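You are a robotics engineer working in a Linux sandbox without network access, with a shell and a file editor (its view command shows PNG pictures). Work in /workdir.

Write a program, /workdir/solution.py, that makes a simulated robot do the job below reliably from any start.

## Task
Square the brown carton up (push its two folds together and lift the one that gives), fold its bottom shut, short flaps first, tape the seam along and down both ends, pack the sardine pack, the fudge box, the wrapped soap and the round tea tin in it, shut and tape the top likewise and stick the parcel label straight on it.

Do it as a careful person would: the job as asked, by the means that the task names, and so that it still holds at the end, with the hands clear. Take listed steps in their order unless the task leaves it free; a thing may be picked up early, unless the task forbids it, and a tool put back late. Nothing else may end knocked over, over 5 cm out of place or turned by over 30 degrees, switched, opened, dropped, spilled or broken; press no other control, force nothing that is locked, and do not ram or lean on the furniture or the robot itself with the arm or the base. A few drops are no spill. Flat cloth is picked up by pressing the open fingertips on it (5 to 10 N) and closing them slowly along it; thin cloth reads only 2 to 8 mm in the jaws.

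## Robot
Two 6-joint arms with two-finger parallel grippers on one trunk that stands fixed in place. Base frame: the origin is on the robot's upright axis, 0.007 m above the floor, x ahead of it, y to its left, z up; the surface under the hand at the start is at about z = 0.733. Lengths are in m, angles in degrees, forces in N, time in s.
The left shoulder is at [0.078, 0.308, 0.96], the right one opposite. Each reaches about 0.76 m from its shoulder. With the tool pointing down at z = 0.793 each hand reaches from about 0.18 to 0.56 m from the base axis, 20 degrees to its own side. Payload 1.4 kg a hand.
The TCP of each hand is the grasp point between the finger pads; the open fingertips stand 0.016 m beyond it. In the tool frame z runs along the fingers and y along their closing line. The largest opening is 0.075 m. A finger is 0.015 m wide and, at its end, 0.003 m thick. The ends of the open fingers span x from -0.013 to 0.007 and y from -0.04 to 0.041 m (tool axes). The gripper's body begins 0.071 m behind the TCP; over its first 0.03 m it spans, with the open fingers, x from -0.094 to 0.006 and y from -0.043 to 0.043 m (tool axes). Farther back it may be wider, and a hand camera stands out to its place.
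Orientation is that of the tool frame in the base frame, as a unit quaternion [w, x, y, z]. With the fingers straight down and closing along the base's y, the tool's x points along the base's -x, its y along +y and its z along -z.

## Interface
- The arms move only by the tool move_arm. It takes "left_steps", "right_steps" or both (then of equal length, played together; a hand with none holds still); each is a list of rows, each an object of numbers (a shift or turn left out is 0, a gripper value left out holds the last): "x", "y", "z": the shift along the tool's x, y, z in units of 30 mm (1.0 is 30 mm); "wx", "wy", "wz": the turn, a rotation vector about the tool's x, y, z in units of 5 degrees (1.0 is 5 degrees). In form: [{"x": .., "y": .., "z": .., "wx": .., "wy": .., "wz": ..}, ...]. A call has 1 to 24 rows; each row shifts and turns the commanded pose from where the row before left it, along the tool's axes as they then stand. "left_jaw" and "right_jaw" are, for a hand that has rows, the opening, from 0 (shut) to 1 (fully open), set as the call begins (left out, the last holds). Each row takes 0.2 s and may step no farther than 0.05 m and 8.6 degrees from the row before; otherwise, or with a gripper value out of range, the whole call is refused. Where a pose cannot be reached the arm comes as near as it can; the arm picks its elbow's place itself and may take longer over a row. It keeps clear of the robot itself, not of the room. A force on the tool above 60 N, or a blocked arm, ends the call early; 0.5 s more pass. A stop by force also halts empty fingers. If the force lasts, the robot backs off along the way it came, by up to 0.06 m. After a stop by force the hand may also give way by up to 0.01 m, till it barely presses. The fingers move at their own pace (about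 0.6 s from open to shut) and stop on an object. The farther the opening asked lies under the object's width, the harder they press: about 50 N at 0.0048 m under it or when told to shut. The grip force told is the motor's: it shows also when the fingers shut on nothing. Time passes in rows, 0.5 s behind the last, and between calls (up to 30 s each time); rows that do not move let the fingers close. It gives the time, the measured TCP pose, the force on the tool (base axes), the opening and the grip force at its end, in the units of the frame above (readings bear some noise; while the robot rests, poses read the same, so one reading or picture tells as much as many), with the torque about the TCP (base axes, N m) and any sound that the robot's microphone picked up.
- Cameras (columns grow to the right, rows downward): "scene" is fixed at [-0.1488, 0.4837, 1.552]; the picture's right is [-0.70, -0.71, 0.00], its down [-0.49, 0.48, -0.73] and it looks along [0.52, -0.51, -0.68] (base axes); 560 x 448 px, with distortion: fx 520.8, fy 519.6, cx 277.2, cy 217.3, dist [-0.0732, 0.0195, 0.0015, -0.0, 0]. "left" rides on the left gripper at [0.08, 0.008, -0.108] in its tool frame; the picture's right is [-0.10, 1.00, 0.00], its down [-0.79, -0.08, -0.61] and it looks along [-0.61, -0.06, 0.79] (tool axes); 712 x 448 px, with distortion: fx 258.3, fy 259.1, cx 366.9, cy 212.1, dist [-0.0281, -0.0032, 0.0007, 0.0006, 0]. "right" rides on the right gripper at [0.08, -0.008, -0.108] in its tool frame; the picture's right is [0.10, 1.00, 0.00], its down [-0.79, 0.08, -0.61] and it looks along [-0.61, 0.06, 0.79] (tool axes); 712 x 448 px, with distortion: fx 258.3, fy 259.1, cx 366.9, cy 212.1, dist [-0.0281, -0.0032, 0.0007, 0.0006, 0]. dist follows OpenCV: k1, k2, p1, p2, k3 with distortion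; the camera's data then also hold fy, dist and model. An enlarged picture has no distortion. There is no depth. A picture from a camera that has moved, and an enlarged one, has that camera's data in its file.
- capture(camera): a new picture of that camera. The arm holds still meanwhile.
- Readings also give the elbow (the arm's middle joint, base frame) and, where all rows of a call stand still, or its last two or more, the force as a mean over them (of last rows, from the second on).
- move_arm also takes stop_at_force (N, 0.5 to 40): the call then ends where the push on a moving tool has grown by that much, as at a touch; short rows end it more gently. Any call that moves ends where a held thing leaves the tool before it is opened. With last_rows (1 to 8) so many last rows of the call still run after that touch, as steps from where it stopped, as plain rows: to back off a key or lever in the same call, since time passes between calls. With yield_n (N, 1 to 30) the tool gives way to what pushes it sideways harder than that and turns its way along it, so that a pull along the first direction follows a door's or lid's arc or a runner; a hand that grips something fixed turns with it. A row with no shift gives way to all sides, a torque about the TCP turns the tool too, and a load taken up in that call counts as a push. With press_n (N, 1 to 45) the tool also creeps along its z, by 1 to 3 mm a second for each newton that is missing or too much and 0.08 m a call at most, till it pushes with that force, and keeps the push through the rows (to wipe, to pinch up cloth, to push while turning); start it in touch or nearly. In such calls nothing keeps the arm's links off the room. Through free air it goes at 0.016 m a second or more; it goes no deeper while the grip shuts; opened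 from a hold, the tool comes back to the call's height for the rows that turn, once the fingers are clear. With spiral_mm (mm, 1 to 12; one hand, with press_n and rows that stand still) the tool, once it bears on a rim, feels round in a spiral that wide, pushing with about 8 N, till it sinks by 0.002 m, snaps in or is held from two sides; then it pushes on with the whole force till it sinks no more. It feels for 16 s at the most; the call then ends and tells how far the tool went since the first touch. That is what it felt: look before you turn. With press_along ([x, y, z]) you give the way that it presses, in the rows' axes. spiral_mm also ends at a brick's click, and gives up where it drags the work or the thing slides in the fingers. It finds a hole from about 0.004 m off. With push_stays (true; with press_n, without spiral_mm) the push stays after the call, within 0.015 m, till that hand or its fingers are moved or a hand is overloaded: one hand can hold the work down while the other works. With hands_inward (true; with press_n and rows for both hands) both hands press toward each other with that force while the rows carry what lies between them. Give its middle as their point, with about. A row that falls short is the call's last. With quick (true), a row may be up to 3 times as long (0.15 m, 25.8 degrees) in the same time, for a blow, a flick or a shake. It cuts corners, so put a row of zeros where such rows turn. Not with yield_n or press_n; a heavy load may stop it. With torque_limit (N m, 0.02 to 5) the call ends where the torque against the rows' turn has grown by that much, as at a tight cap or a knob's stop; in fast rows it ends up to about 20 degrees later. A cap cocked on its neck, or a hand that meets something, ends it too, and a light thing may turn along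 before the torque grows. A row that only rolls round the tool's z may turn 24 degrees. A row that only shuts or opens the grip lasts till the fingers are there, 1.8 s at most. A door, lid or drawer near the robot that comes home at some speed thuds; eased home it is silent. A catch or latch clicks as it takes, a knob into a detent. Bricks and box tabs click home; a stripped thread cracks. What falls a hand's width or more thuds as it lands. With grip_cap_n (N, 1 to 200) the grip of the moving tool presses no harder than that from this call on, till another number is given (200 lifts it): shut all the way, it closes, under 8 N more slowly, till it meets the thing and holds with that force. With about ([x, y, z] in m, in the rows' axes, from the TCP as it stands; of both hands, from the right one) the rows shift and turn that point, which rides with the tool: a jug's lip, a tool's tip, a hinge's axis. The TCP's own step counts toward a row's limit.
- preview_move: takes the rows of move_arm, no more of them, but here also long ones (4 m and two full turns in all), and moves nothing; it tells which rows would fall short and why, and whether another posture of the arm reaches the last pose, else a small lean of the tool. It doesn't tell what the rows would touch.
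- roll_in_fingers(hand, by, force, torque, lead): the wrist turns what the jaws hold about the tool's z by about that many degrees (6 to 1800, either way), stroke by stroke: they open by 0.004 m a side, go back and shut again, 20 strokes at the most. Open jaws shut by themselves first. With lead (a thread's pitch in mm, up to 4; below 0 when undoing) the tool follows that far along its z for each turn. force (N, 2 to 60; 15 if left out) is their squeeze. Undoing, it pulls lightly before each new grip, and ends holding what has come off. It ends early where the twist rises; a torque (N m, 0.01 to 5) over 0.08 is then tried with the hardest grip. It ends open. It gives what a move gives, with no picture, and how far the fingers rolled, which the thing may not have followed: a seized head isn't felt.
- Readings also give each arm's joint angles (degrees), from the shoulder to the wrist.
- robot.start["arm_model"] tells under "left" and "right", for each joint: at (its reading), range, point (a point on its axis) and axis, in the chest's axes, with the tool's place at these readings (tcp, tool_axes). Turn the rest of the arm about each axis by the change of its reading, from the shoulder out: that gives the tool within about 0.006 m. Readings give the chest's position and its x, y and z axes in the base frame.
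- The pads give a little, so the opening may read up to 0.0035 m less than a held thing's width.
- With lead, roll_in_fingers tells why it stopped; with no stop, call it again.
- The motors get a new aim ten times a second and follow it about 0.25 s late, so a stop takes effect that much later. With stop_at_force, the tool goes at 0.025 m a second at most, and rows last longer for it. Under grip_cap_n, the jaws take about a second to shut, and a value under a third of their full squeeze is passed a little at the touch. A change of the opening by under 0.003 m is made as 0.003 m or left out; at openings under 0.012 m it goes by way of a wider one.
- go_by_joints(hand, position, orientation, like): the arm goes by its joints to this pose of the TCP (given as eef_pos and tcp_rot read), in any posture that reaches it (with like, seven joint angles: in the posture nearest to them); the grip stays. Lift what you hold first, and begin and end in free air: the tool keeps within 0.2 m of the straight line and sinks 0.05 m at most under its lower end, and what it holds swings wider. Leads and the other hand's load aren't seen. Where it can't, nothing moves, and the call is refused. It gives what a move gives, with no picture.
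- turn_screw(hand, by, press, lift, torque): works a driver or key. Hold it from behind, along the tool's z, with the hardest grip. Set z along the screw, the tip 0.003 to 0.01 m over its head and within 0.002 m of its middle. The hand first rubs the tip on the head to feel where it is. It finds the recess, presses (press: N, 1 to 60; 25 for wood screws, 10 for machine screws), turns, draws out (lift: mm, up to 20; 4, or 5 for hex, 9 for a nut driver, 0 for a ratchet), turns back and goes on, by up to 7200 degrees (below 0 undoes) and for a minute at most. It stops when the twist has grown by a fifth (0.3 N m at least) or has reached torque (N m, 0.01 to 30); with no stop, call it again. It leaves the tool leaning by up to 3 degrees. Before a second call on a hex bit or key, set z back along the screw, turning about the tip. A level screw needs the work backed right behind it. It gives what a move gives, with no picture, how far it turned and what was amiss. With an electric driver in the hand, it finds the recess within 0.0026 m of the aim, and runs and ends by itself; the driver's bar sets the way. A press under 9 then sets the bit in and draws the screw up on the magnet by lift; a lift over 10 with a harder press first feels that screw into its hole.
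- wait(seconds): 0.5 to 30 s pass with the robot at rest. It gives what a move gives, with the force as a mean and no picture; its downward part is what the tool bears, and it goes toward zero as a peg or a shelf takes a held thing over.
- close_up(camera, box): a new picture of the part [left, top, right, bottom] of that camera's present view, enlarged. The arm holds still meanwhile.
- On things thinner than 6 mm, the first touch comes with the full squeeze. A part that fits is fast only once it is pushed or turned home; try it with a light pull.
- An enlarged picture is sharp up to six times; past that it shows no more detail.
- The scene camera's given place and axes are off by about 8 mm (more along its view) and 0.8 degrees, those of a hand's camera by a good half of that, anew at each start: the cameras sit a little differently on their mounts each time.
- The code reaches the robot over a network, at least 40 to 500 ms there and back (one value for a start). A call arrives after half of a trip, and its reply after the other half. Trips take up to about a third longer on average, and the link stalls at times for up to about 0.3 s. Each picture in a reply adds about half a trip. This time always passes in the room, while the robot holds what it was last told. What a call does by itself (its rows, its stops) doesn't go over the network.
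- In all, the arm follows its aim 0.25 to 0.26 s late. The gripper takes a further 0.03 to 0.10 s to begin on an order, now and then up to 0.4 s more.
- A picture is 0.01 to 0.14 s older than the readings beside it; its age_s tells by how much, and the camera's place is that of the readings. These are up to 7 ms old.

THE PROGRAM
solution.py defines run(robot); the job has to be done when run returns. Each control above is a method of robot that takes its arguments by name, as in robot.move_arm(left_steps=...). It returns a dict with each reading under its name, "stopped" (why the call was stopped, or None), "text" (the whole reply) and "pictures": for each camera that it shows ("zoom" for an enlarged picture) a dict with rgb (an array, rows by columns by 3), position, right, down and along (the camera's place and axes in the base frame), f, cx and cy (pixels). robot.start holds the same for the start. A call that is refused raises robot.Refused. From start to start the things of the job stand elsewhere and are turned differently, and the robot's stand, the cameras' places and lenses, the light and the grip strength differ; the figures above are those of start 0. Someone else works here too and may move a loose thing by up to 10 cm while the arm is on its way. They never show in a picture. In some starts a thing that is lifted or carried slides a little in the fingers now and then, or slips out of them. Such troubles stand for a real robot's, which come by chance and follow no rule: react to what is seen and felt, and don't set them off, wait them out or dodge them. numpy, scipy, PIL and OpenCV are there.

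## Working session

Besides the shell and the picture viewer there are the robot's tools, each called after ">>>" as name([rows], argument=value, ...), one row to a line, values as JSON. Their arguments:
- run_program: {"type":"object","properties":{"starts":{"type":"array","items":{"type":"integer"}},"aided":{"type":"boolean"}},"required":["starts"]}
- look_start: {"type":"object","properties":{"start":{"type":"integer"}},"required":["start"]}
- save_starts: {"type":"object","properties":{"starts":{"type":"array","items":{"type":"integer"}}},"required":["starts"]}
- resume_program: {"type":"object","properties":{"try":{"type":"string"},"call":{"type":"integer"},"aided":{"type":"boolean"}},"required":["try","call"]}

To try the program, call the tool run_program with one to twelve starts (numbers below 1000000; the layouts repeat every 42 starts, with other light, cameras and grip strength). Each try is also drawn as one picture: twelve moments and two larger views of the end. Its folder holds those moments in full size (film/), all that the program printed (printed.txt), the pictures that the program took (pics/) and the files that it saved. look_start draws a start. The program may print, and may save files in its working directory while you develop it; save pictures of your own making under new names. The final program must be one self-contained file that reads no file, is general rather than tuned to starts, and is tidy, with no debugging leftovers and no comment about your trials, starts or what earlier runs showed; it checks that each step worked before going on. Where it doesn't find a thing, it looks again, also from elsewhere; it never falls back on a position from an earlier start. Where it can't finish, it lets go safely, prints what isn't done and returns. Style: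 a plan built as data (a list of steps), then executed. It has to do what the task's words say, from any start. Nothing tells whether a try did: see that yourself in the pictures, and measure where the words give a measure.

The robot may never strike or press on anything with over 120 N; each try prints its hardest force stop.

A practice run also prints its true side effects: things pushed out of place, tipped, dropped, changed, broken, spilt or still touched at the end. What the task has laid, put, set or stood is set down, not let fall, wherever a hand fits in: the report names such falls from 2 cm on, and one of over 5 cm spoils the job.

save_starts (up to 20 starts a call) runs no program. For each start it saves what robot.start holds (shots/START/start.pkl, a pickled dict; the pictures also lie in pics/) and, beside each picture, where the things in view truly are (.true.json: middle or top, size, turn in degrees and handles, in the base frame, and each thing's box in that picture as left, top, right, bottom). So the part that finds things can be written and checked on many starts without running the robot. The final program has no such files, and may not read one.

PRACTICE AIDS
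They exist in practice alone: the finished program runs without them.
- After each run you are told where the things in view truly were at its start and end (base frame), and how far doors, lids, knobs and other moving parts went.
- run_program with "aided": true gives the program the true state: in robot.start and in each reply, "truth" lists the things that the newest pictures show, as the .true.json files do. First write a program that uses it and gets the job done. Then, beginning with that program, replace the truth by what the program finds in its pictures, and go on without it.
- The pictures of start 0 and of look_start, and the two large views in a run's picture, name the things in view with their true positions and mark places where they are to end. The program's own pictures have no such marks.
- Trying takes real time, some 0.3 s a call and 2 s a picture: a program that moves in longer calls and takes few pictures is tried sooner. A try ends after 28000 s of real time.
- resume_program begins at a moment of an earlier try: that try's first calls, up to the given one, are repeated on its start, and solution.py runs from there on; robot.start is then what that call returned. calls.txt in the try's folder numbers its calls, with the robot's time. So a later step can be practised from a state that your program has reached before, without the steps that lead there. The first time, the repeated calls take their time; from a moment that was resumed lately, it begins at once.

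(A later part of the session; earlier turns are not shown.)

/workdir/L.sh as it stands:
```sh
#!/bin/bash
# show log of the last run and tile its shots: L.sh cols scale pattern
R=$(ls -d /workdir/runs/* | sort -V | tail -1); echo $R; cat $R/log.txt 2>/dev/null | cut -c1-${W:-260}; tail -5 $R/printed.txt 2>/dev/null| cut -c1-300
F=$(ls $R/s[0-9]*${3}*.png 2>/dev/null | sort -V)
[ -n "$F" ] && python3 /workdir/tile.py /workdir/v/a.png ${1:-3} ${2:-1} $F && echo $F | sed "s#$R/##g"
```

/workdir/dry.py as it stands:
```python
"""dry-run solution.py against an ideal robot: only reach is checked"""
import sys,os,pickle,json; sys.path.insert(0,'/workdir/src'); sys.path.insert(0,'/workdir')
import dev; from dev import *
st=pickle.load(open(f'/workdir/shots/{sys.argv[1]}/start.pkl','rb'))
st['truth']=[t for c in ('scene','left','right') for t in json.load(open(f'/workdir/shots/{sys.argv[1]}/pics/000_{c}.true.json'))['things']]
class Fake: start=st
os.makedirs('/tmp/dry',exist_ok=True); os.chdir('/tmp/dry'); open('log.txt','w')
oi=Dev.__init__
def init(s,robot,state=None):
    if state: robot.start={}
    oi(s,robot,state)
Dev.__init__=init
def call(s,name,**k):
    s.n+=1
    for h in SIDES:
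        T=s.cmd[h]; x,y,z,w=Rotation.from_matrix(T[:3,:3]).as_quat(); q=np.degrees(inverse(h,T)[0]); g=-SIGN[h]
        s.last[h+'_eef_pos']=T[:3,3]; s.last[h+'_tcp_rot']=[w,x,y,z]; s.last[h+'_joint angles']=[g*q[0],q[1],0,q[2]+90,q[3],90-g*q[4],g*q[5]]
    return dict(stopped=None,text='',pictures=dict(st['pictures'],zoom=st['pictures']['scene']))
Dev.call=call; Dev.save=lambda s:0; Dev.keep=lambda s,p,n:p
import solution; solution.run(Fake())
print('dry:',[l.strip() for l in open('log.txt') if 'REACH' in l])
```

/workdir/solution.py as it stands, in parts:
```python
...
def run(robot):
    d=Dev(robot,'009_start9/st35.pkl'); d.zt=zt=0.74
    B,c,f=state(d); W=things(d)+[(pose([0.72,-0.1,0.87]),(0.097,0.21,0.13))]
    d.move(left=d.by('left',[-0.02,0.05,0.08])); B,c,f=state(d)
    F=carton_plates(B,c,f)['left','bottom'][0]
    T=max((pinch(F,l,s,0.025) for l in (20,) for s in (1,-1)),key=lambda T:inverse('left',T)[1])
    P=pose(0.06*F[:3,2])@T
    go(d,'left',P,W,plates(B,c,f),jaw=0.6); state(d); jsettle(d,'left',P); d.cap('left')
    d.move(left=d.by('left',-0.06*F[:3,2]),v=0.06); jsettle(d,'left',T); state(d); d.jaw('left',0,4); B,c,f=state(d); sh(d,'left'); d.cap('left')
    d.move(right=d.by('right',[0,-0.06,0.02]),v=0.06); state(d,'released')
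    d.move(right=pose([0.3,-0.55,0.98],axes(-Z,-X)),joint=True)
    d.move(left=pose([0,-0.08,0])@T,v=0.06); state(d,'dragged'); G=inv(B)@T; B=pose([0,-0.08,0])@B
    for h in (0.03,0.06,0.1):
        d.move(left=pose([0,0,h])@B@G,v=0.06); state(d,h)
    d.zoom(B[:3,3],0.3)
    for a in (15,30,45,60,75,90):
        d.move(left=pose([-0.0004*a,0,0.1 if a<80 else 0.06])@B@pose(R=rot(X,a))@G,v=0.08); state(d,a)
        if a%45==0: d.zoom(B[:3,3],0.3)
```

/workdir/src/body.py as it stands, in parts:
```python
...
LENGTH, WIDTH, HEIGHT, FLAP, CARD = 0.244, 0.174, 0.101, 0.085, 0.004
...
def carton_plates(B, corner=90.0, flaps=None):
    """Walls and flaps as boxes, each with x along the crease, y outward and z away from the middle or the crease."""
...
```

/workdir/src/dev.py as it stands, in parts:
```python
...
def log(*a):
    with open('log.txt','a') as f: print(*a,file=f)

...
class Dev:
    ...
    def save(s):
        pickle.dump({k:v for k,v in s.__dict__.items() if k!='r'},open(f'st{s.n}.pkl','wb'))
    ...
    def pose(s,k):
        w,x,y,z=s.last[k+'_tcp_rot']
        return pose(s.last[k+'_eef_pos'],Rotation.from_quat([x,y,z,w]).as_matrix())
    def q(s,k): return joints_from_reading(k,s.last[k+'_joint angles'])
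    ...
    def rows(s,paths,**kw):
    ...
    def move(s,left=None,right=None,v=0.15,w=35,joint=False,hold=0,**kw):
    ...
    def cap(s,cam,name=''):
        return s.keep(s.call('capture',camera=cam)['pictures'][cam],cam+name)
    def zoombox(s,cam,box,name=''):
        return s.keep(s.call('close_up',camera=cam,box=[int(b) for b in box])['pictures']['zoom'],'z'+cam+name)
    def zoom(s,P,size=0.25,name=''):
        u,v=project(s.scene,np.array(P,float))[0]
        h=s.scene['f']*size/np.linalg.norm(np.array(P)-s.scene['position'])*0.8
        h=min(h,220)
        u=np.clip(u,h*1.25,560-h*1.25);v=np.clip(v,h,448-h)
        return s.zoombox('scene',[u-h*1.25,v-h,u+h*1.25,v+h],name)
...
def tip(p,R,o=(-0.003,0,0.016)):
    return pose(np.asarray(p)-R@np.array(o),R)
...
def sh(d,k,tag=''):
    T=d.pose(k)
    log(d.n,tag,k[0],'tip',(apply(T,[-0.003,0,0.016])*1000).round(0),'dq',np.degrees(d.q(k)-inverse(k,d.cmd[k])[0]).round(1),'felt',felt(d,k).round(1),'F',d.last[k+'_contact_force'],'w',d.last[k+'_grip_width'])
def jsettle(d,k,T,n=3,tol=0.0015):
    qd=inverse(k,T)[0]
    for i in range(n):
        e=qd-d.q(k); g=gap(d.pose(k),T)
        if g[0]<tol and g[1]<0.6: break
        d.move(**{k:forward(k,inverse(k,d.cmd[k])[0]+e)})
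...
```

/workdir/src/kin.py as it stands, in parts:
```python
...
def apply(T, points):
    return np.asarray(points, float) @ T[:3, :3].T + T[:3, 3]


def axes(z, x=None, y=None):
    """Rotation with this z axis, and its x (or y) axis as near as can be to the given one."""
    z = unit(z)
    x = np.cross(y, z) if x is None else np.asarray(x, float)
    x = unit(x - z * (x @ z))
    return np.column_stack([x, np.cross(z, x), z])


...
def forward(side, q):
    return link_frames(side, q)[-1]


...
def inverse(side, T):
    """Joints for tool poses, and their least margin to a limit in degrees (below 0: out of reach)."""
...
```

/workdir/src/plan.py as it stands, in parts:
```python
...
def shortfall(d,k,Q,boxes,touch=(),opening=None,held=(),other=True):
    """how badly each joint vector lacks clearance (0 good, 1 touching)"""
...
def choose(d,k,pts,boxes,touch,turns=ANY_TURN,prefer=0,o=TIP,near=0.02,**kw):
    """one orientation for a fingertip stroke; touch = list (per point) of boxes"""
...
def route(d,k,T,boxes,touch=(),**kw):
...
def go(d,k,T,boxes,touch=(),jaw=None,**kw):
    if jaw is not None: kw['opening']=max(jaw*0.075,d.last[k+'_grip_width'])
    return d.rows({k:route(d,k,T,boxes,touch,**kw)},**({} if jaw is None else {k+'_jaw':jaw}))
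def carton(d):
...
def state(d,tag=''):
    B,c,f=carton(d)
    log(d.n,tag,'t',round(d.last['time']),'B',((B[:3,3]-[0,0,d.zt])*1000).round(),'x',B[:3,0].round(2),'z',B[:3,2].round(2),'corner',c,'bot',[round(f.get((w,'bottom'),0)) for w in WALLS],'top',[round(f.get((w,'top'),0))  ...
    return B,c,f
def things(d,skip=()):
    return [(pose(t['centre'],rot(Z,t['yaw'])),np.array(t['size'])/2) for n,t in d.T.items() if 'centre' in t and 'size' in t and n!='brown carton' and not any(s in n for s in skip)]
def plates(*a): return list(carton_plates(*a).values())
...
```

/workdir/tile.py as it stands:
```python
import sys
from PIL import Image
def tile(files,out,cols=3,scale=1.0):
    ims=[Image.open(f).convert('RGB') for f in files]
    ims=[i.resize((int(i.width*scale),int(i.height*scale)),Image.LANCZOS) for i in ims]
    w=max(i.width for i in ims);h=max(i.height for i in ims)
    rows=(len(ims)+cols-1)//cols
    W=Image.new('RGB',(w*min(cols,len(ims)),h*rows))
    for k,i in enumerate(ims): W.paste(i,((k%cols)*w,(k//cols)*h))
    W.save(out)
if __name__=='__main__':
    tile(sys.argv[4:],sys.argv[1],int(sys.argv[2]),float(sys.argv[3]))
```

```bash
cd /workdir && python3 - <<'E'
s=open('solution.py').read()
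i=s.index("    d.move(left=pose([0,-0.08,0])@T")
s=s[:i]+'''    G=inv(B)@T; d.G=G; d.B=B
    for h in (0.03,0.06,0.09,0.02):
        d.move(left=pose([0,0,h])@B@G,v=0.06); state(d,h)
        if h==0.09: d.zoom(B[:3,3],0.3)
    for a in (15,30,45,60,75,90):
        h=0.089*np.cos(np.radians(a))+0.135*np.sin(np.radians(a))-0.089+(0.02 if a<80 else 0.005)
        d.move(left=pose([-0.0008*a,0.0002*a,h])@B@pose(R=rot(X,a))@G,v=0.08); state(d,a)
        if a%45==0: d.zoom(B[:3,3],0.3)
'''
open('solution.py','w').write(s)
E
python3 dry.py 9
```

```text
dry: ['OUT OF REACH 53 left -26.8 [-38.  56. -76. 115.  -3. -31.]', 'OUT OF REACH 54 left -31.9 [-34.  64. -76. 120.  -9. -26.]']
```

```bash
cd /workdir && sed -i 's/for a in (15,30,45,60,75,90):/for a in (15,30,45,60):/; s/a%45==0/a%30==0/' solution.py && python3 dry.py 9
```

```text
dry: []
```

>>> resume_program(try="009_start9", call=35, aided=true)

```text
start 9: the program crashed; ended at 60 s after 6 calls; force stops 0; side effects: gift carton right is still touched; picture: runs/019_start9/film.png
truly, at the start (base frame, m): brown carton middle [0.442, -0.023, 0.742], turned -98.0 degrees; sardine pack middle [0.343, 0.222, 0.754], turned -174.0 degrees; brown carton inside top [0.398, -0.016, 0.829], turned -98.0 degrees; fudge box middle [0.32, 0.341, 0.76], turned 26.0 degrees; wrapped soap middle [0.438, 0.256, 0.755], turned -89.0 degrees; round tea tin middle [0.519, 0.308, 0.76], turned -158.0 degrees; parcel label middle [0.58, 0.167, 0.815], turned -56.0 degrees; brown carton front bottom flap middle [0.349, -0.01, 0.742], turned to 0.0 degrees (shut 90.0, open 0.0); brown carton left bottom flap middle [0.358, 0.025, 0.749], turned to 0.0 degrees (shut 90.0, open 0.0); brown carton back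 bottom flap middle [0.325, -0.178, 0.752], turned to 0.0 degrees (shut 90.0, open 0.0); brown carton right bottom flap middle [0.324, -0.213, 0.745], turned to -0.0 degrees (shut 90.0, open 0.0); brown carton left wall middle [0.447, 0.012, 0.749], turned to 2.0 degrees (shut 90.0, open 0.0); brown carton back wall middle [0.418, -0.191, 0.752], turned to 178.0 degrees (shut 90.0, open 0.0); brown carton right wall middle [0.413, -0.226, 0.745], turned to 2.0 degrees (shut 90.0, open 0.0); label feeder middle [0.601, 0.181, 0.778], turned -56.0 degrees; brown carton front top flap middle [0.535, -0.036, 0.742], turned to 0.0 degrees (shut 90.0, open 0.0)
truly, at the end (base frame, m): brown carton middle [0.425, -0.104, 0.742], turned -97.0 degrees; sardine pack middle [0.343, 0.222, 0.754], turned -174.0 degrees; brown carton inside top [0.38, -0.098, 0.829], turned -97.0 degrees; fudge box middle [0.32, 0.341, 0.76], turned 26.0 degrees; wrapped soap middle [0.438, 0.256, 0.755], turned -89.0 degrees; round tea tin middle [0.519, 0.308, 0.76], turned -158.0 degrees; parcel label middle [0.58, 0.167, 0.815], turned -56.0 degrees; brown carton left bottom flap middle [0.35, 0.028, 0.829], turned to 0.5 degrees (shut 90.0, open 0.0); brown carton right wall middle [0.41, -0.224, 0.829], turned to 90.4 degrees (shut 90.0, open 0.0); brown carton right top flap middle [0.499, -0.235, 0.829], turned to -0.0 degrees (shut 90.0, open 0.0); brown carton right bottom flap middle [0.321, -0.213, 0.829], turned to -0.0 degrees (shut 90.0, open 0.0); brown carton back wall middle [0.425, -0.102, 0.916], turned to 89.6 degrees (shut 90.0, open 0.0); brown carton left wall middle [0.439, 0.018, 0.829], turned to 90.4 degrees (shut 90.0, open 0.0); brown carton back top flap middle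 [0.518, -0.114, 0.916], turned to 0.0 degrees (shut 90.0, open 0.0); brown carton back bottom flap middle [0.332, -0.091, 0.916], turned to 0.0 degrees (shut 90.0, open 0.0); brown carton front bottom flap middle [0.331, -0.092, 0.743], turned to 0.8 degrees (shut 90.0, open 0.0)
truly, parts that move: brown carton front bottom flap turns from 90 (shut) to 0 (open) degrees: 0 at the start, 0 to 0.8 on the way, 0.8 at the end; brown carton left bottom flap turns from 90 (shut) to 0 (open) degrees: 0 at the start, 0 to 0.5 on the way, 0.5 at the end; brown carton back bottom flap turns from 90 (shut) to 0 (open) degrees: 0 at the start, 0 to 0 on the way, 0 at the end; brown carton right bottom flap turns from 90 (shut) to 0 (open) degrees: -0 at the start, -0 to -0 on the way, -0 at the end; brown carton left wall turns from 90 (shut) to 0 (open) degrees: 2 at the start, 2 to 90.5 on the way, 90.4 at the end; brown carton back wall turns from 90 (shut) to 0 (open) degrees: 178 at the start, 89.5 to 178 on the way, 89.6 at the end; brown carton right wall turns from 90 (shut) to 0 (open) degrees: 2 at the start, 2 to 90.5 on the way, 90.4 at the end; brown carton front top flap turns from 90 (shut) to 0 (open) degrees: 0 at the start, 0 to 0 on the way, 0 at the end
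Traceback (most recent call last):
  File "solution.py", line 11, in run
    d.move(left=d.by('left',-0.06*F[:3,2]),v=0.06); jsettle(d,'left',T); state(d); d.jaw('left',0,4); B,c,f=state(d); sh(d,'left'); d.cap('left')
    ~~~~~~^^^^^^^^^^^^^^^^^^^^^^^^^^^^^^^^^^^^^^^^
  File "/workdir/src/dev.py", line 88, in move
    return s.rows(paths,**kw)
           ~~~~~~^^^^^^^^^^^^
  File "/workdir/src/dev.py", line 54, in rows
    if m<-3 and type(s.r).__name__!='Fake': raise SystemError('reach')
                                            ^^^^^^^^^^^^^^^^^^^^^^^^^^
SystemError: reach
```

```bash
cd /workdir && ./L.sh 3 0.7
```

```text
/workdir/runs/019_start9
35  t 52 B [ 425. -103.   89.] x [0.12 0.99 0.  ] z [ 0.99 -0.12 -0.  ] corner 90.5 bot [0, 0, 0, 1] top [1, 0, 0, 0]
36  t 53 B [ 425. -103.   89.] x [ 0.12  0.99 -0.  ] z [ 0.99 -0.12 -0.  ] corner 90.4 bot [0, 0, 0, 1] top [1, 0, 0, 0]
  call 37 move_arm None ["left hand out of reach, approached as far as the arm can: row 12 (row 12: the arm would meet the robot's body; short by 0.011 m and 2.0 degrees)"]
37  t 58 B [ 425. -103.   89.] x [ 0.12  0.99 -0.  ] z [ 0.99 -0.12 -0.  ] corner 90.4 bot [0, 0, 0, 1] top [1, 0, 0, 0]
  call 38 move_arm None ["left hand out of reach, approached as far as the arm can: row 1 (row 1: the arm would meet the robot's body; short by 0.026 m and 6.0 degrees)"]
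  call 39 move_arm None ["left hand out of reach, approached as far as the arm can: row 1 (row 1: the arm would meet the robot's body; short by 0.025 m and 6.0 degrees)"]
  call 40 move_arm None ["left hand out of reach, approached as far as the arm can: row 1 (row 1: the arm would meet the robot's body; short by 0.023 m and 6.0 degrees)"]
  OUT OF REACH 41 left -11.5 [-102.   19.   82.  -99.   69.  -49.]
           ~~~~~~^^^^^^^^^^^^
  File "/workdir/src/dev.py", line 54, in rows
    if m<-3 and type(s.r).__name__!='Fake': raise SystemError('reach')
                                            ^^^^^^^^^^^^^^^^^^^^^^^^^^
SystemError: reach
s041_left.png
```

View /workdir/v/a.png

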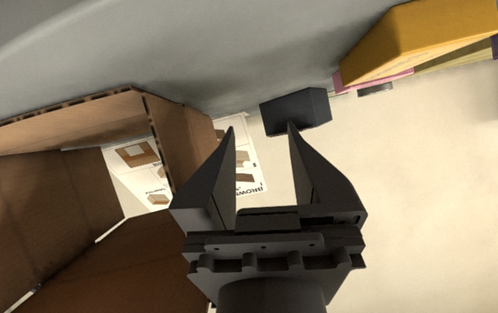

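```bash
cd /workdir && cat > solution.py <<'E'
import sys; sys.path.insert(0,'/workdir/src')
from plan import *
def run(robot):
    d=Dev(robot,'019_start9/st36.pkl'); d.zt=zt=0.74
    B,c,f=state(d); W=things(d)+[(pose([0.72,-0.1,0.87]),(0.097,0.21,0.13))]
    key='back','bottom'
    def at(a,r=0.068,u=0.0,out=0.004): return apply(carton_plates(B,c,{**f,key:a})[key][0],[u,out,r-FLAP/2])
    R=B[:3,:3]@axes([0,-1,1.2],y=X)
    A=(-20,30,60,90,120)
    R=choose(d,'left',[at(a) for a in A],W,[plates(B,c,{**f,key:max(a,0)}) for a in A],opening=0)
    go(d,'left',tip(at(-20),R),W,plates(B,c,f),jaw=0); jsettle(d,'left',tip(at(-20),R))
    now=-20
    for goal,back in ((20,-15),(45,-10),(70,0),(95,15),(120,30)):
        for g in (goal,back):
            d.move(left=[tip(at(a),R) for a in np.linspace(now,g,6)[1:]],v=0.08); now=g; state(d,g)
            if g==goal: sh(d,'left')
            if g in (95,120,30): d.zoom(B[:3,3],0.25)
    d.call('wait',seconds=10); state(d); d.save()
E
python3 dry.py 9; grep -E "choose|route" /tmp/dry/log.txt
```

```text
dry: []
   choose left margin 36.0 bad 0.52 z [ 0.84 -0.15 -0.52] x [0.27 0.95 0.16] q [-77.  27.  11.  20.  52.  50.]
```

>>> resume_program(try="019_start9", call=36, aided=true)

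```text
start 9: the program ran to its end; ended at 96 s after 18 calls; force stops 0; side effects: none; picture: runs/020_start9/film.png
truly, at the start (base frame, m): brown carton middle [0.442, -0.023, 0.742], turned -98.0 degrees; sardine pack middle [0.343, 0.222, 0.754], turned -174.0 degrees; brown carton inside top [0.398, -0.016, 0.829], turned -98.0 degrees; fudge box middle [0.32, 0.341, 0.76], turned 26.0 degrees; wrapped soap middle [0.438, 0.256, 0.755], turned -89.0 degrees; round tea tin middle [0.519, 0.308, 0.76], turned -158.0 degrees; parcel label middle [0.58, 0.167, 0.815], turned -56.0 degrees; brown carton front bottom flap middle [0.349, -0.01, 0.742], turned to 0.0 degrees (shut 90.0, open 0.0); brown carton left bottom flap middle [0.358, 0.025, 0.749], turned to 0.0 degrees (shut 90.0, open 0.0); brown carton back bottom flap middle [0.325, -0.178, 0.752], turned to 0.0 degrees (shut 90.0, open 0.0); brown carton right bottom flap middle [0.324, -0.213, 0.745], turned to -0.0 degrees (shut 90.0, open 0.0); brown carton left wall middle [0.447, 0.012, 0.749], turned to 2.0 degrees (shut 90.0, open 0.0); brown carton back wall middle [0.418, -0.191, 0.752], turned to 178.0 degrees (shut 90.0, open 0.0); brown carton right wall middle [0.413, -0.226, 0.745], turned to 2.0 degrees (shut 90.0, open 0.0); label feeder middle [0.601, 0.181, 0.778], turned -56.0 degrees; brown carton front top flap middle [0.535, -0.036, 0.742], turned to 0.0 degrees (shut 90.0, open 0.0)
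truly, at the end (base frame, m): brown carton middle [0.46, -0.006, 0.742], turned -96.0 degrees; sardine pack middle [0.343, 0.222, 0.754], turned -174.0 degrees; brown carton inside top [0.415, -0.001, 0.829], turned -96.0 degrees; fudge box middle [0.32, 0.341, 0.76], turned 26.0 degrees; wrapped soap middle [0.438, 0.256, 0.755], turned -89.0 degrees; round tea tin middle [0.519, 0.308, 0.76], turned -158.0 degrees; parcel label middle [0.58, 0.167, 0.815], turned -56.0 degrees; brown carton back bottom flap middle [0.353, -0.133, 0.845], turned to 1.7 degrees (shut 90.0, open 0.0); brown carton back wall middle [0.446, -0.142, 0.847], turned to 143.7 degrees (shut 90.0, open 0.0); brown carton right wall middle [0.441, -0.194, 0.793], turned to 36.3 degrees (shut 90.0, open 0.0); brown carton right bottom flap middle [0.352, -0.186, 0.793], turned to -0.2 degrees (shut 90.0, open 0.0); brown carton front bottom flap middle [0.366, 0.004, 0.743], turned to 1.3 degrees (shut 90.0, open 0.0); brown carton back top flap middle [0.54, -0.151, 0.847], turned to 0.1 degrees (shut 90.0, open 0.0); brown carton left bottom flap middle [0.375, 0.056, 0.796], turned to -0.5 degrees (shut 90.0, open 0.0); brown carton right top flap middle [0.531, -0.203, 0.793], turned to -0.0 degrees (shut 90.0, open 0.0); brown carton left wall middle [0.465, 0.047, 0.796], turned to 36.3 degrees (shut 90.0, open 0.0)
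truly, parts that move: brown carton front bottom flap turns from 90 (shut) to 0 (open) degrees: 0 at the start, 0 to 2.2 on the way, 1.3 at the end; brown carton left bottom flap turns from 90 (shut) to 0 (open) degrees: 0 at the start, -0.5 to 0 on the way, -0.5 at the end; brown carton back bottom flap turns from 90 (shut) to 0 (open) degrees: 0 at the start, 0 to 10.4 on the way, 1.7 at the end; brown carton right bottom flap turns from 90 (shut) to 0 (open) degrees: -0 at the start, -2.5 to -0 on the way, -0.2 at the end; brown carton left wall turns from 90 (shut) to 0 (open) degrees: 2 at the start, 2 to 90.5 on the way, 36.3 at the end; brown carton back wall turns from 90 (shut) to 0 (open) degrees: 178 at the start, 89.5 to 178 on the way, 143.7 at the end; brown carton right wall turns from 90 (shut) to 0 (open) degrees: 2 at the start, 2 to 90.5 on the way, 36.3 at the end; brown carton front top flap turns from 90 (shut) to 0 (open) degrees: 0 at the start, 0 to 0 on the way, 0 at the end
```

```bash
cd /workdir && ./L.sh 3 0.7
```

```text
/workdir/runs/020_start9
36  t 53 B [ 425. -103.   89.] x [ 0.12  0.99 -0.  ] z [ 0.99 -0.12 -0.  ] corner 90.4 bot [0, 0, 0, 1] top [1, 0, 0, 0]
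   choose left margin 36.0 bad 0.52 z [ 0.84 -0.15 -0.52] x [0.27 0.95 0.16] q [-77.  27.  11.  20.  52.  50.]
41 20 t 63 B [ 392. -104.   88.] x [-0.17  0.99 -0.  ] z [ 0.99  0.17 -0.  ] corner 81.3 bot [0, 3, 0, 1] top [1, 0, 0, 0]
41  l tip [311. -91. 924.] dq [-0.5 -2.  -2.   2.2  2.5 -0.4] felt [-3.4  2.1  4.1] F [-2.5, 2.1, 6.6] w 0.0
42 -15 t 65 B [ 392. -103.   88.] x [-0.17  0.99 -0.  ] z [0.99 0.17 0.01] corner 82.0 bot [0, 2, 0, 1] top [1, 0, 0, 0]
43 45 t 66 B [ 397. -108.   87.] x [-0.18  0.98 -0.  ] z [ 0.98  0.18 -0.  ] corner 77.2 bot [0, 10, 0, 1] top [1, 0, 0, 0]
43  l tip [ 317. -102.  918.] dq [-2.3 -3.2 -2.4  1.5  5.5 -0.2] felt [-10.1   3.1   9. ] F [-8.5, 3.2, 11.0] w 0.0
44 -10 t 68 B [ 393. -101.   89.] x [-0.18  0.98 -0.  ] z [0.98 0.18 0.02] corner 81.8 bot [0, 2, 0, 1] top [1, 0, 0, 0]
45 70 t 71 B [419. -97.  84.] x [-0.13  0.99 -0.02] z [0.99 0.13 0.  ] corner 63.0 bot [0, 10, -2, 1] top [1, 0, 0, 0]
45  l tip [ 340. -105.  906.] dq [-2.6 -3.5 -1.5 -1.2  7.2  0.3] felt [-11.    2.8  10.9] F [-7.7, 5.5, 9.5] w 0.0
46 0 t 74 B [416. -84.  84.] x [-0.08  1.   -0.  ] z [1.   0.08 0.04] corner 67.5 bot [0, 2, -1, 2] top [1, 0, 0, 0]
47 95 t 76 B [455. -77.  53.] x [ 0.07  1.   -0.  ] z [ 1.   -0.07 -0.  ] corner 35.400000000000006 bot [0, 2, -2, 1] top [1, 0, 0, 0]
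47  l tip [ 369. -100.  857.] dq [-1.2 -1.  -0.2  1.4  1.  -1.4] felt [-5.4  1.4  2.6] F [-3.7, 6.9, 3.0] w 0.0
49 15 t 79 B [454. -76.  55.] x [ 0.07  1.   -0.  ] z [ 1.   -0.07  0.  ] corner 37.2 bot [0, 2, 0, 1] top [1, 0, 0, 0]
50 120 t 82 B [457. -75.  55.] x [0.07 1.   0.  ] z [ 1.   -0.07  0.  ] corner 37.1 bot [0, 2, 0, 1] top [1, 0, 0, 0]
50  l tip [ 397. -103.  862.] dq [-1.2 -1.   0.   1.3  1.  -1.3] felt [-5.2  1.4  2.3] F [-4.2, 6.9, 1.6] w 0.0
52 30 t 85 B [453. -74.  54.] x [ 0.1  1.  -0. ] z [ 1.  -0.1  0. ] corner 36.30000000000001 bot [0, 2, 0, 1] top [1, 0, 0, 0]
54  t 96 B [453. -74.  54.] x [ 0.1  1.  -0. ] z [ 1.  -0.1  0. ] corner 36.30000000000001 bot [0, 2, 0, 1] top [1, 0, 0, 0]
s048_zscene.png s051_zscene.png s053_zscene.png
```

```bash
cd /workdir && python3 - <<'E'
s=open('src/plan.py').read()
s=s.replace("return d.rows({k:route(d,k,T,boxes,touch,**kw)}","return d.rows({k:route(d,k,T,list(boxes)+list(touch),**kw)}")
open('src/plan.py','w').write(s)
s=open('solution.py').read()
s=s.replace("go(d,'left',tip(at(-20),R),W,plates(B,c,f),jaw=0); jsettle(d,'left',tip(at(-20),R))","go(d,'left',tip(at(-20)+0.02*Z,R),W,plates(B,c,f),jaw=0); state(d)")
open('solution.py','w').write(s)
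E
python3 dry.py 9; grep -E "choose|route" /tmp/dry/log.txt
```

```text
dry: []
   choose left margin 36.0 bad 0.52 z [ 0.84 -0.15 -0.52] x [0.27 0.95 0.16] q [-77.  27.  11.  20.  52.  50.]
```

>>> resume_program(try="019_start9", call=36, aided=true)

```text
start 9: the program ran to its end; ended at 94 s after 15 calls; force stops 0; side effects: gift carton right bottom is still touched; picture: runs/021_start9/film.png
truly, at the start (base frame, m): brown carton middle [0.442, -0.023, 0.742], turned -98.0 degrees; sardine pack middle [0.343, 0.222, 0.754], turned -174.0 degrees; brown carton inside top [0.398, -0.016, 0.829], turned -98.0 degrees; fudge box middle [0.32, 0.341, 0.76], turned 26.0 degrees; wrapped soap middle [0.438, 0.256, 0.755], turned -89.0 degrees; round tea tin middle [0.519, 0.308, 0.76], turned -158.0 degrees; parcel label middle [0.58, 0.167, 0.815], turned -56.0 degrees; brown carton front bottom flap middle [0.349, -0.01, 0.742], turned to 0.0 degrees (shut 90.0, open 0.0); brown carton left bottom flap middle [0.358, 0.025, 0.749], turned to 0.0 degrees (shut 90.0, open 0.0); brown carton back bottom flap middle [0.325, -0.178, 0.752], turned to 0.0 degrees (shut 90.0, open 0.0); brown carton right bottom flap middle [0.324, -0.213, 0.745], turned to -0.0 degrees (shut 90.0, open 0.0); brown carton left wall middle [0.447, 0.012, 0.749], turned to 2.0 degrees (shut 90.0, open 0.0); brown carton back wall middle [0.418, -0.191, 0.752], turned to 178.0 degrees (shut 90.0, open 0.0); brown carton right wall middle [0.413, -0.226, 0.745], turned to 2.0 degrees (shut 90.0, open 0.0); label feeder middle [0.601, 0.181, 0.778], turned -56.0 degrees; brown carton front top flap middle [0.535, -0.036, 0.742], turned to 0.0 degrees (shut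 90.0, open 0.0)
truly, at the end (base frame, m): brown carton middle [0.483, -0.103, 0.743], turned -96.0 degrees; sardine pack middle [0.343, 0.222, 0.754], turned -174.0 degrees; fudge box middle [0.32, 0.341, 0.76], turned 26.0 degrees; wrapped soap middle [0.438, 0.256, 0.755], turned -89.0 degrees; round tea tin middle [0.519, 0.308, 0.76], turned -158.0 degrees; parcel label middle [0.58, 0.167, 0.815], turned -56.0 degrees; brown carton right bottom flap middle [0.381, -0.221, 0.83], turned to -0.1 degrees (shut 90.0, open 0.0); brown carton back bottom flap middle [0.393, -0.107, 0.902], turned to 20.8 degrees (shut 90.0, open 0.0); brown carton right wall middle [0.47, -0.231, 0.829], turned to 85.1 degrees (shut 90.0, open 0.0); brown carton back wall middle [0.484, -0.118, 0.916], turned to 94.9 degrees (shut 90.0, open 0.0); brown carton left bottom flap middle [0.408, 0.021, 0.831], turned to 0.0 degrees (shut 90.0, open 0.0); brown carton front bottom flap middle [0.39, -0.093, 0.745], turned to 1.2 degrees (shut 90.0, open 0.0); brown carton right top flap middle [0.559, -0.242, 0.828], turned to -0.0 degrees (shut 90.0, open 0.0); brown carton back top flap middle [0.577, -0.128, 0.914], turned to 0.0 degrees (shut 90.0, open 0.0); brown carton left wall middle [0.497, 0.011, 0.83], turned to 85.1 degrees (shut 90.0, open 0.0); brown carton front top flap middle [0.576, -0.114, 0.742], turned to 1.0 degrees (shut 90.0, open 0.0)
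truly, parts that move: brown carton front bottom flap turns from 90 (shut) to 0 (open) degrees: 0 at the start, 0 to 1.3 on the way, 1.2 at the end; brown carton left bottom flap turns from 90 (shut) to 0 (open) degrees: 0 at the start, 0 to 0 on the way, 0 at the end; brown carton back bottom flap turns from 90 (shut) to 0 (open) degrees: 0 at the start, 0 to 44.7 on the way, 20.8 at the end; brown carton right bottom flap turns from 90 (shut) to 0 (open) degrees: -0 at the start, -1 to -0 on the way, -0.1 at the end; brown carton left wall turns from 90 (shut) to 0 (open) degrees: 2 at the start, 2 to 92 on the way, 85.1 at the end; brown carton back wall turns from 90 (shut) to 0 (open) degrees: 178 at the start, 88 to 178 on the way, 94.9 at the end; brown carton right wall turns from 90 (shut) to 0 (open) degrees: 2 at the start, 2 to 92 on the way, 85.1 at the end; brown carton front top flap turns from 90 (shut) to 0 (open) degrees: 0 at the start, 0 to 1 on the way, 1 at the end
```

```bash
cd /workdir && ./L.sh 3 0.7
```

```text
/workdir/runs/021_start9
36  t 53 B [ 425. -103.   89.] x [ 0.12  0.99 -0.  ] z [ 0.99 -0.12 -0.  ] corner 90.4 bot [0, 0, 0, 1] top [1, 0, 0, 0]
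   choose left margin 36.0 bad 0.52 z [ 0.84 -0.15 -0.52] x [0.27 0.95 0.16] q [-77.  27.  11.  20.  52.  50.]
37  t 59 B [ 425. -103.   89.] x [ 0.12  0.99 -0.  ] z [ 0.99 -0.12 -0.  ] corner 90.4 bot [0, 0, 0, 1] top [1, 0, 0, 0]
38 20 t 61 B [ 426. -103.   89.] x [ 0.12  0.99 -0.  ] z [ 0.99 -0.12  0.  ] corner 90.2 bot [0, 8, 0, 1] top [1, 0, 0, 0]
38  l tip [308. -97. 918.] dq [-0.6 -1.8 -1.7  1.1  0.7 -0.3] felt [-2.8  0.7  2.8] F [-0.5, -0.1, 5.6] w 0.0
39 -15 t 63 B [ 426. -101.   89.] x [ 0.12  0.99 -0.  ] z [ 0.99 -0.12  0.  ] corner 92.0 bot [0, 3, 0, 1] top [1, 0, 0, 0]
40 45 t 65 B [ 428. -106.   89.] x [ 0.11  0.99 -0.  ] z [ 0.99 -0.11 -0.  ] corner 88.4 bot [0, 23, 0, 1] top [1, 0, 0, 0]
40  l tip [ 315. -100.  901.] dq [-2.  -2.1 -2.   2.   3.4 -0.7] felt [-8.7  2.5  6.6] F [-5.0, 0.6, 7.3] w 0.0
41 -10 t 66 B [ 429. -106.   89.] x [ 0.11  0.99 -0.  ] z [ 0.99 -0.11  0.  ] corner 88.2 bot [0, 8, 0, 1] top [1, 0, 0, 0]
42 70 t 69 B [ 439. -108.   89.] x [ 0.11  0.99 -0.  ] z [ 0.99 -0.11 -0.  ] corner 87.0 bot [0, 45, 0, 1] top [1, 0, 0, 0]
42  l tip [338. -99. 877.] dq [-1.9 -2.  -0.5  1.   3.1 -0.7] felt [-8.4  2.3  5.8] F [-5.7, 4.4, 5.9] w 0.0
43 0 t 72 B [ 440. -108.   89.] x [ 0.11  0.99 -0.  ] z [ 0.99 -0.11 -0.  ] corner 87.0 bot [0, 21, 0, 1] top [1, 0, 0, 0]
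44 95 t 74 B [ 481. -110.   89.] x [ 0.11  0.99 -0.  ] z [ 0.99 -0.11 -0.  ] corner 85.6 bot [0, 44, -1, 1] top [1, 0, 0, 0]
44  l tip [ 370. -103.  870.] dq [-1.6 -1.8 -0.4  0.4  2.8 -0.8] felt [-7.   1.8  5.1] F [-5.1, 7.2, 4.6] w 0.0
46 15 t 77 B [ 480. -110.   89.] x [0.11 0.99 0.  ] z [ 0.99 -0.11  0.  ] corner 85.6 bot [0, 21, -1, 1] top [1, 0, 0, 0]
47 120 t 80 B [ 486. -111.   91.] x [0.11 0.99 0.  ] z [ 0.99 -0.11 -0.05] corner 84.9 bot [0, 21, 0, 1] top [1, 0, 0, 0]
47  l tip [ 394. -103.  859.] dq [-1.5 -0.9  0.4  0.9  1.1 -1.7] felt [-6.2  1.4  2.7] F [-5.6, 8.0, 1.9] w 0.0
49 30 t 83 B [ 484. -111.   90.] x [ 0.11  0.99 -0.  ] z [ 0.99 -0.11 -0.02] corner 85.1 bot [0, 21, 0, 1] top [1, 0, 0, 0]
51  t 94 B [ 483. -110.   89.] x [0.11 0.99 0.  ] z [ 0.99 -0.11 -0.02] corner 85.1 bot [0, 21, 0, 1] top [1, 0, 0, 0]
s045_zscene.png s048_zscene.png s050_zscene.png
```

```bash
cd /workdir
cat >> src/plan.py <<'E'
def cam_mount(k):
    s=SIGN[k]; return pose([0.08,0.008*s,-0.108],axes([-.61,-.06*s,.79],x=[-.1*s,1,0]))
def view(d,k,eye,at,off=15,boxes=(),**kw):
    """tool pose whose camera is at eye and sees 'at' off degrees above the picture's middle"""
    R=axes(np.array(at)-eye,X)@rot(Z,np.arange(0,360,5))@rot(X,-off)
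    T=pose(eye,R)@inv(cam_mount(k)); q,m=inverse(k,T)
    i=np.argmax(np.minimum(m,20)-30*shortfall(d,k,q,boxes,**kw)**2-0.5*np.abs(q[:,5])); log('   view',k,m[i].round(),np.degrees(q[i]).round()); return T[i]
E
cat > solution.py <<'E'
import sys; sys.path.insert(0,'/workdir/src')
from plan import *
def run(robot):
    d=Dev(robot); d.zt=0.74
    park={k:forward(k,np.radians([75*SIGN[k],-25,10,75,0,0])) for k in SIDES}
    d.move(**park,joint=True,v=0.2,w=40); d.cap('scene')
    d.move(left=view(d,'left',[0.28,0.30,1.2],[0.45,0.15,0.74],other=False),right=view(d,'right',[0.28,-0.55,1.2],[0.45,-0.55,0.74],other=False),joint=True,v=0.2,w=40); d.cap('left'); d.cap('right')
    d.move(right=view(d,'right',[0.28,-0.25,1.2],[0.48,-0.25,0.74],other=False),joint=True,v=0.2,w=40); d.cap('right')
    d.move(left=view(d,'left',[0.28,0.05,1.2],[0.48,0.0,0.74],other=False),right=park['right'],joint=True,v=0.2,w=40); d.cap('left')
    d.move(left=forward('left',np.radians([0,-25,-20,0,0,0])),joint=True,v=0.2,w=40); d.zoombox('left',[0,0,60,40])
E
python3 dry.py 9; grep view /tmp/dry/log.txt; python3 - <<'E'
import pickle,numpy as np
print([np.round(pickle.load(open(f'/workdir/shots/{s}/start.pkl','rb'))['pictures']['scene']['position'],2).tolist() for s in range(20)])
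E
```

```text
dry: []
   view left 21.0 [-38. -29.  24.  67.  21.  88.]
   view right 19.0 [-25.  -5.   5.  66. -14. -99.]
   view right 20.0 [ 49. -20.  27.  68. -40. -83.]
   view left 22.0 [-72.   7.   4.  66.  43.  84.]
[[-0.15, 0.48, 1.55], [0.34, 0.68, 1.99], [0.3, 0.51, 1.63], [-0.18, -0.95, 1.79], [-0.04, -0.72, 1.37], [0.34, 0.53, 1.69], [0.04, 0.39, 1.71], [-0.13, -0.68, 1.46], [0.06, -0.75, 1.5], [0.19, -0.51, 1.61], [0.18, -1.0, 1.71], [0.36, -0.81, 1.42], [0.13, 0.46, 1.71], [0.23, 0.53, 1.71], [0.02, -0.68, 1.36], [0.02, -0.62, 1.44], [0.22, 0.6, 1.6], [0.27, -0.79, 1.58], [0.2, -0.73, 1.56], [0.31, -0.77, 1.47]]
```

```bash
cd /workdir && sed -i 's/\[75\*SIGN\[k\],-25,10,75,0,0\]/[100*SIGN[k],-35,15,75,0,0]/; $d' solution.py && python3 dry.py 9
```

```text
dry: []
```

>>> run_program(starts=[0,1,2,3,5,6,7,8,10,11,16,18], aided=true)

```text
start 0: the program ran to its end; ended at 23 s after 11 calls; force stops 0; side effects: none; picture: runs/022_start0/film.png
truly, at the start (base frame, m): brown carton middle [0.383, -0.198, 0.735], turned -92.0 degrees; sardine pack middle [0.251, 0.129, 0.747], turned -98.0 degrees; brown carton inside top [0.338, -0.196, 0.822], turned -92.0 degrees; fudge box middle [0.261, -0.013, 0.752], turned 67.0 degrees; wrapped soap middle [0.414, 0.101, 0.747], turned -79.0 degrees; round tea tin middle [0.392, 0.005, 0.752], turned -177.0 degrees; parcel label middle [0.513, 0.055, 0.809], turned -103.0 degrees; brown carton back wall middle [0.378, -0.368, 0.745], turned to 178.0 degrees (shut 90.0, open 0.0); brown carton left wall middle [0.384, -0.163, 0.742], turned to 2.0 degrees (shut 90.0, open 0.0); brown carton back top flap middle [0.471, -0.37, 0.745], turned to 0.0 degrees (shut 90.0, open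 0.0); brown carton back bottom flap middle [0.284, -0.365, 0.745], turned to 0.0 degrees (shut 90.0, open 0.0); brown carton front top flap middle [0.477, -0.201, 0.735], turned to 0.0 degrees (shut 90.0, open 0.0); brown carton front bottom flap middle [0.289, -0.195, 0.735], turned to 0.0 degrees (shut 90.0, open 0.0); brown carton left top flap middle [0.474, -0.165, 0.742], turned to 0.0 degrees (shut 90.0, open 0.0); brown carton left bottom flap middle [0.294, -0.16, 0.742], turned to 0.0 degrees (shut 90.0, open 0.0); carton leaflet middle [0.652, -0.248, 0.866], turned -84.0 degrees
truly, at the end (base frame, m): brown carton middle [0.383, -0.198, 0.735], turned -92.0 degrees; sardine pack middle [0.251, 0.129, 0.747], turned -98.0 degrees; fudge box middle [0.261, -0.013, 0.752], turned 67.0 degrees; wrapped soap middle [0.414, 0.101, 0.747], turned -79.0 degrees; round tea tin middle [0.392, 0.005, 0.752], turned -177.0 degrees; parcel label middle [0.513, 0.055, 0.809], turned -103.0 degrees; label feeder middle [0.538, 0.049, 0.771], turned -103.0 degrees; brown carton left bottom flap middle [0.294, -0.16, 0.742], turned to 0.0 degrees (shut 90.0, open 0.0); brown carton left wall middle [0.384, -0.163, 0.742], turned to 2.0 degrees (shut 90.0, open 0.0); brown carton front bottom flap middle [0.289, -0.195, 0.735], turned to 0.0 degrees (shut 90.0, open 0.0); brown carton back bottom flap middle [0.284, -0.365, 0.745], turned to 0.0 degrees (shut 90.0, open 0.0); brown carton left top flap middle [0.474, -0.165, 0.742], turned to 0.0 degrees (shut 90.0, open 0.0); brown carton front top flap middle [0.477, -0.201, 0.735], turned to 0.0 degrees (shut 90.0, open 0.0)
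truly, parts that move: brown carton back wall turns from 90 (shut) to 0 (open) degrees: 178 at the start, 178 to 178 on the way, 178 at the end; brown carton left wall turns from 90 (shut) to 0 (open) degrees: 2 at the start, 2 to 2 on the way, 2 at the end; brown carton back top flap turns from 90 (shut) to 0 (open) degrees: 0 at the start, 0 to 0 on the way, 0 at the end; brown carton back bottom flap turns from 90 (shut) to 0 (open) degrees: 0 at the start, 0 to 0 on the way, 0 at the end; brown carton front top flap turns from 90 (shut) to 0 (open) degrees: 0 at the start, 0 to 0 on the way, 0 at the end; brown carton front bottom flap turns from 90 (shut) to 0 (open) degrees: 0 at the start, 0 to 0 on the way, 0 at the end; brown carton left top flap turns from 90 (shut) to 0 (open) degrees: 0 at the start, 0 to 0 on the way, 0 at the end; brown carton left bottom flap turns from 90 (shut) to 0 (open) degrees: 0 at the start, 0 to 0 on the way, 0 at the end

start 1: the program ran to its end; ended at 27 s after 11 calls; force stops 0; side effects: none; picture: runs/022_start1/film.png
truly, at the start (base frame, m): brown carton middle [0.404, -0.28, 0.744], turned -116.0 degrees; sardine pack middle [0.44, 0.077, 0.756], turned -23.0 degrees; brown carton inside top [0.364, -0.26, 0.83], turned -116.0 degrees; fudge box middle [0.346, 0.187, 0.761], turned 84.0 degrees; wrapped soap middle [0.427, -0.027, 0.756], turned -56.0 degrees; round tea tin middle [0.299, -0.038, 0.761], turned 50.0 degrees; parcel label middle [0.562, 0.005, 0.817], turned -112.0 degrees; brown carton left bottom flap middle [0.339, -0.208, 0.751], turned to 0.0 degrees (shut 90.0, open 0.0); brown carton front bottom flap middle [0.32, -0.238, 0.744], turned to 0.0 degrees (shut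 90.0, open 0.0); brown carton left wall middle [0.42, -0.248, 0.751], turned to 2.0 degrees (shut 90.0, open 0.0); brown carton left top flap middle [0.5, -0.288, 0.751], turned to 0.0 degrees (shut 90.0, open 0.0); brown carton back bottom flap middle [0.245, -0.391, 0.754], turned to 0.0 degrees (shut 90.0, open 0.0); brown carton front top flap middle [0.488, -0.321, 0.744], turned to 0.0 degrees (shut 90.0, open 0.0); brown carton back wall middle [0.329, -0.432, 0.754], turned to 178.0 degrees (shut 90.0, open 0.0); brown carton back top flap middle [0.413, -0.474, 0.754], turned to 0.0 degrees (shut 90.0, open 0.0); label feeder middle [0.586, -0.005, 0.779], turned -112.0 degrees
truly, at the end (base frame, m): brown carton middle [0.404, -0.28, 0.744], turned -116.0 degrees; sardine pack middle [0.44, 0.077, 0.756], turned -23.0 degrees; brown carton inside top [0.364, -0.26, 0.83], turned -116.0 degrees; fudge box middle [0.346, 0.187, 0.761], turned 84.0 degrees; wrapped soap middle [0.427, -0.027, 0.756], turned -56.0 degrees; round tea tin middle [0.299, -0.038, 0.761], turned 50.0 degrees; parcel label middle [0.562, 0.005, 0.817], turned -112.0 degrees; brown carton left bottom flap middle [0.339, -0.208, 0.751], turned to 0.0 degrees (shut 90.0, open 0.0); label feeder middle [0.586, -0.005, 0.779], turned -112.0 degrees; brown carton back bottom flap middle [0.245, -0.391, 0.754], turned to 0.0 degrees (shut 90.0, open 0.0); brown carton front bottom flap middle [0.32, -0.238, 0.744], turned to 0.0 degrees (shut 90.0, open 0.0); brown carton left wall middle [0.42, -0.248, 0.751], turned to 2.0 degrees (shut 90.0, open 0.0)
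truly, parts that move: brown carton left bottom flap turns from 90 (shut) to 0 (open) degrees: 0 at the start, 0 to 0 on the way, 0 at the end; brown carton front bottom flap turns from 90 (shut) to 0 (open) degrees: 0 at the start, 0 to 0 on the way, 0 at the end; brown carton left wall turns from 90 (shut) to 0 (open) degrees: 2 at the start, 2 to 2 on the way, 2 at the end; brown carton left top flap turns from 90 (shut) to 0 (open) degrees: 0 at the start, 0 to 0 on the way, 0 at the end; brown carton back bottom flap turns from 90 (shut) to 0 (open) degrees: 0 at the start, 0 to 0 on the way, 0 at the end; brown carton front top flap turns from 90 (shut) to 0 (open) degrees: 0 at the start, 0 to 0 on the way, 0 at the end; brown carton back wall turns from 90 (shut) to 0 (open) degrees: 178 at the start, 178 to 178 on the way, 178 at the end; brown carton back top flap turns from 90 (shut) to 0 (open) degrees: 0 at the start, 0 to 0 on the way, 0 at the end

start 2: the program ran to its end; ended at 24 s after 11 calls; force stops 0; side effects: none; picture: runs/022_start2/film.png
truly, at the start (base frame, m): brown carton middle [0.299, -0.274, 0.742], turned -106.0 degrees; sardine pack middle [0.385, 0.076, 0.753], turned 143.0 degrees; brown carton inside top [0.256, -0.262, 0.829], turned -106.0 degrees; fudge box middle [0.291, -0.024, 0.759], turned -29.0 degrees; wrapped soap middle [0.435, -0.055, 0.754], turned -154.0 degrees; round tea tin middle [0.533, 0.146, 0.761], turned 78.0 degrees; parcel label middle [0.547, -0.093, 0.816], turned -105.0 degrees; brown carton front top flap middle [0.389, -0.3, 0.742], turned to 0.0 degrees (shut 90.0, open 0.0); brown carton left wall middle [0.309, -0.24, 0.749], turned to 2.0 degrees (shut 90.0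, open 0.0); brown carton left top flap middle [0.395, -0.265, 0.749], turned to 0.0 degrees (shut 90.0, open 0.0); brown carton back wall middle [0.252, -0.437, 0.752], turned to 178.0 degrees (shut 90.0, open 0.0); brown carton back top flap middle [0.342, -0.463, 0.752], turned to 0.0 degrees (shut 90.0, open 0.0); brown carton front bottom flap middle [0.209, -0.248, 0.742], turned to 0.0 degrees (shut 90.0, open 0.0); brown carton left bottom flap middle [0.222, -0.215, 0.749], turned to 0.0 degrees (shut 90.0, open 0.0); brown carton back bottom flap middle [0.161, -0.411, 0.752], turned to 0.0 degrees (shut 90.0, open 0.0); blue tape gun middle [0.307, -0.659, 0.77], turned -17.0 degrees
truly, at the end (base frame, m): brown carton middle [0.299, -0.274, 0.742], turned -106.0 degrees; sardine pack middle [0.385, 0.076, 0.753], turned 143.0 degrees; fudge box middle [0.291, -0.024, 0.759], turned -29.0 degrees; wrapped soap middle [0.435, -0.055, 0.754], turned -154.0 degrees; round tea tin middle [0.533, 0.146, 0.761], turned 78.0 degrees; parcel label middle [0.547, -0.093, 0.816], turned -105.0 degrees; brown carton back bottom flap middle [0.161, -0.411, 0.752], turned to 0.0 degrees (shut 90.0, open 0.0); brown carton back wall middle [0.252, -0.437, 0.752], turned to 178.0 degrees (shut 90.0, open 0.0); brown carton left bottom flap middle [0.222, -0.215, 0.749], turned to 0.0 degrees (shut 90.0, open 0.0); brown carton left wall middle [0.309, -0.24, 0.749], turned to 2.0 degrees (shut 90.0, open 0.0); label feeder middle [0.573, -0.099, 0.778], turned -105.0 degrees; brown carton front bottom flap middle [0.209, -0.248, 0.742], turned to 0.0 degrees (shut 90.0, open 0.0); brown carton left top flap middle [0.395, -0.265, 0.749], turned to 0.0 degrees (shut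 90.0, open 0.0); brown carton back top flap middle [0.342, -0.463, 0.752], turned to 0.0 degrees (shut 90.0, open 0.0)
truly, parts that move: brown carton front top flap turns from 90 (shut) to 0 (open) degrees: 0 at the start, 0 to 0 on the way, 0 at the end; brown carton left wall turns from 90 (shut) to 0 (open) degrees: 2 at the start, 2 to 2 on the way, 2 at the end; brown carton left top flap turns from 90 (shut) to 0 (open) degrees: 0 at the start, 0 to 0 on the way, 0 at the end; brown carton back wall turns from 90 (shut) to 0 (open) degrees: 178 at the start, 178 to 178 on the way, 178 at the end; brown carton back top flap turns from 90 (shut) to 0 (open) degrees: 0 at the start, 0 to 0 on the way, 0 at the end; brown carton front bottom flap turns from 90 (shut) to 0 (open) degrees: 0 at the start, 0 to 0 on the way, 0 at the end; brown carton left bottom flap turns from 90 (shut) to 0 (open) degrees: 0 at the start, 0 to 0 on the way, 0 at the end; brown carton back bottom flap turns from 90 (shut) to 0 (open) degrees: 0 at the start, 0 to 0 on the way, 0 at the end

start 3: the program ran to its end; ended at 22 s after 11 calls; force stops 0; side effects: none; picture: runs/022_start3/film.png
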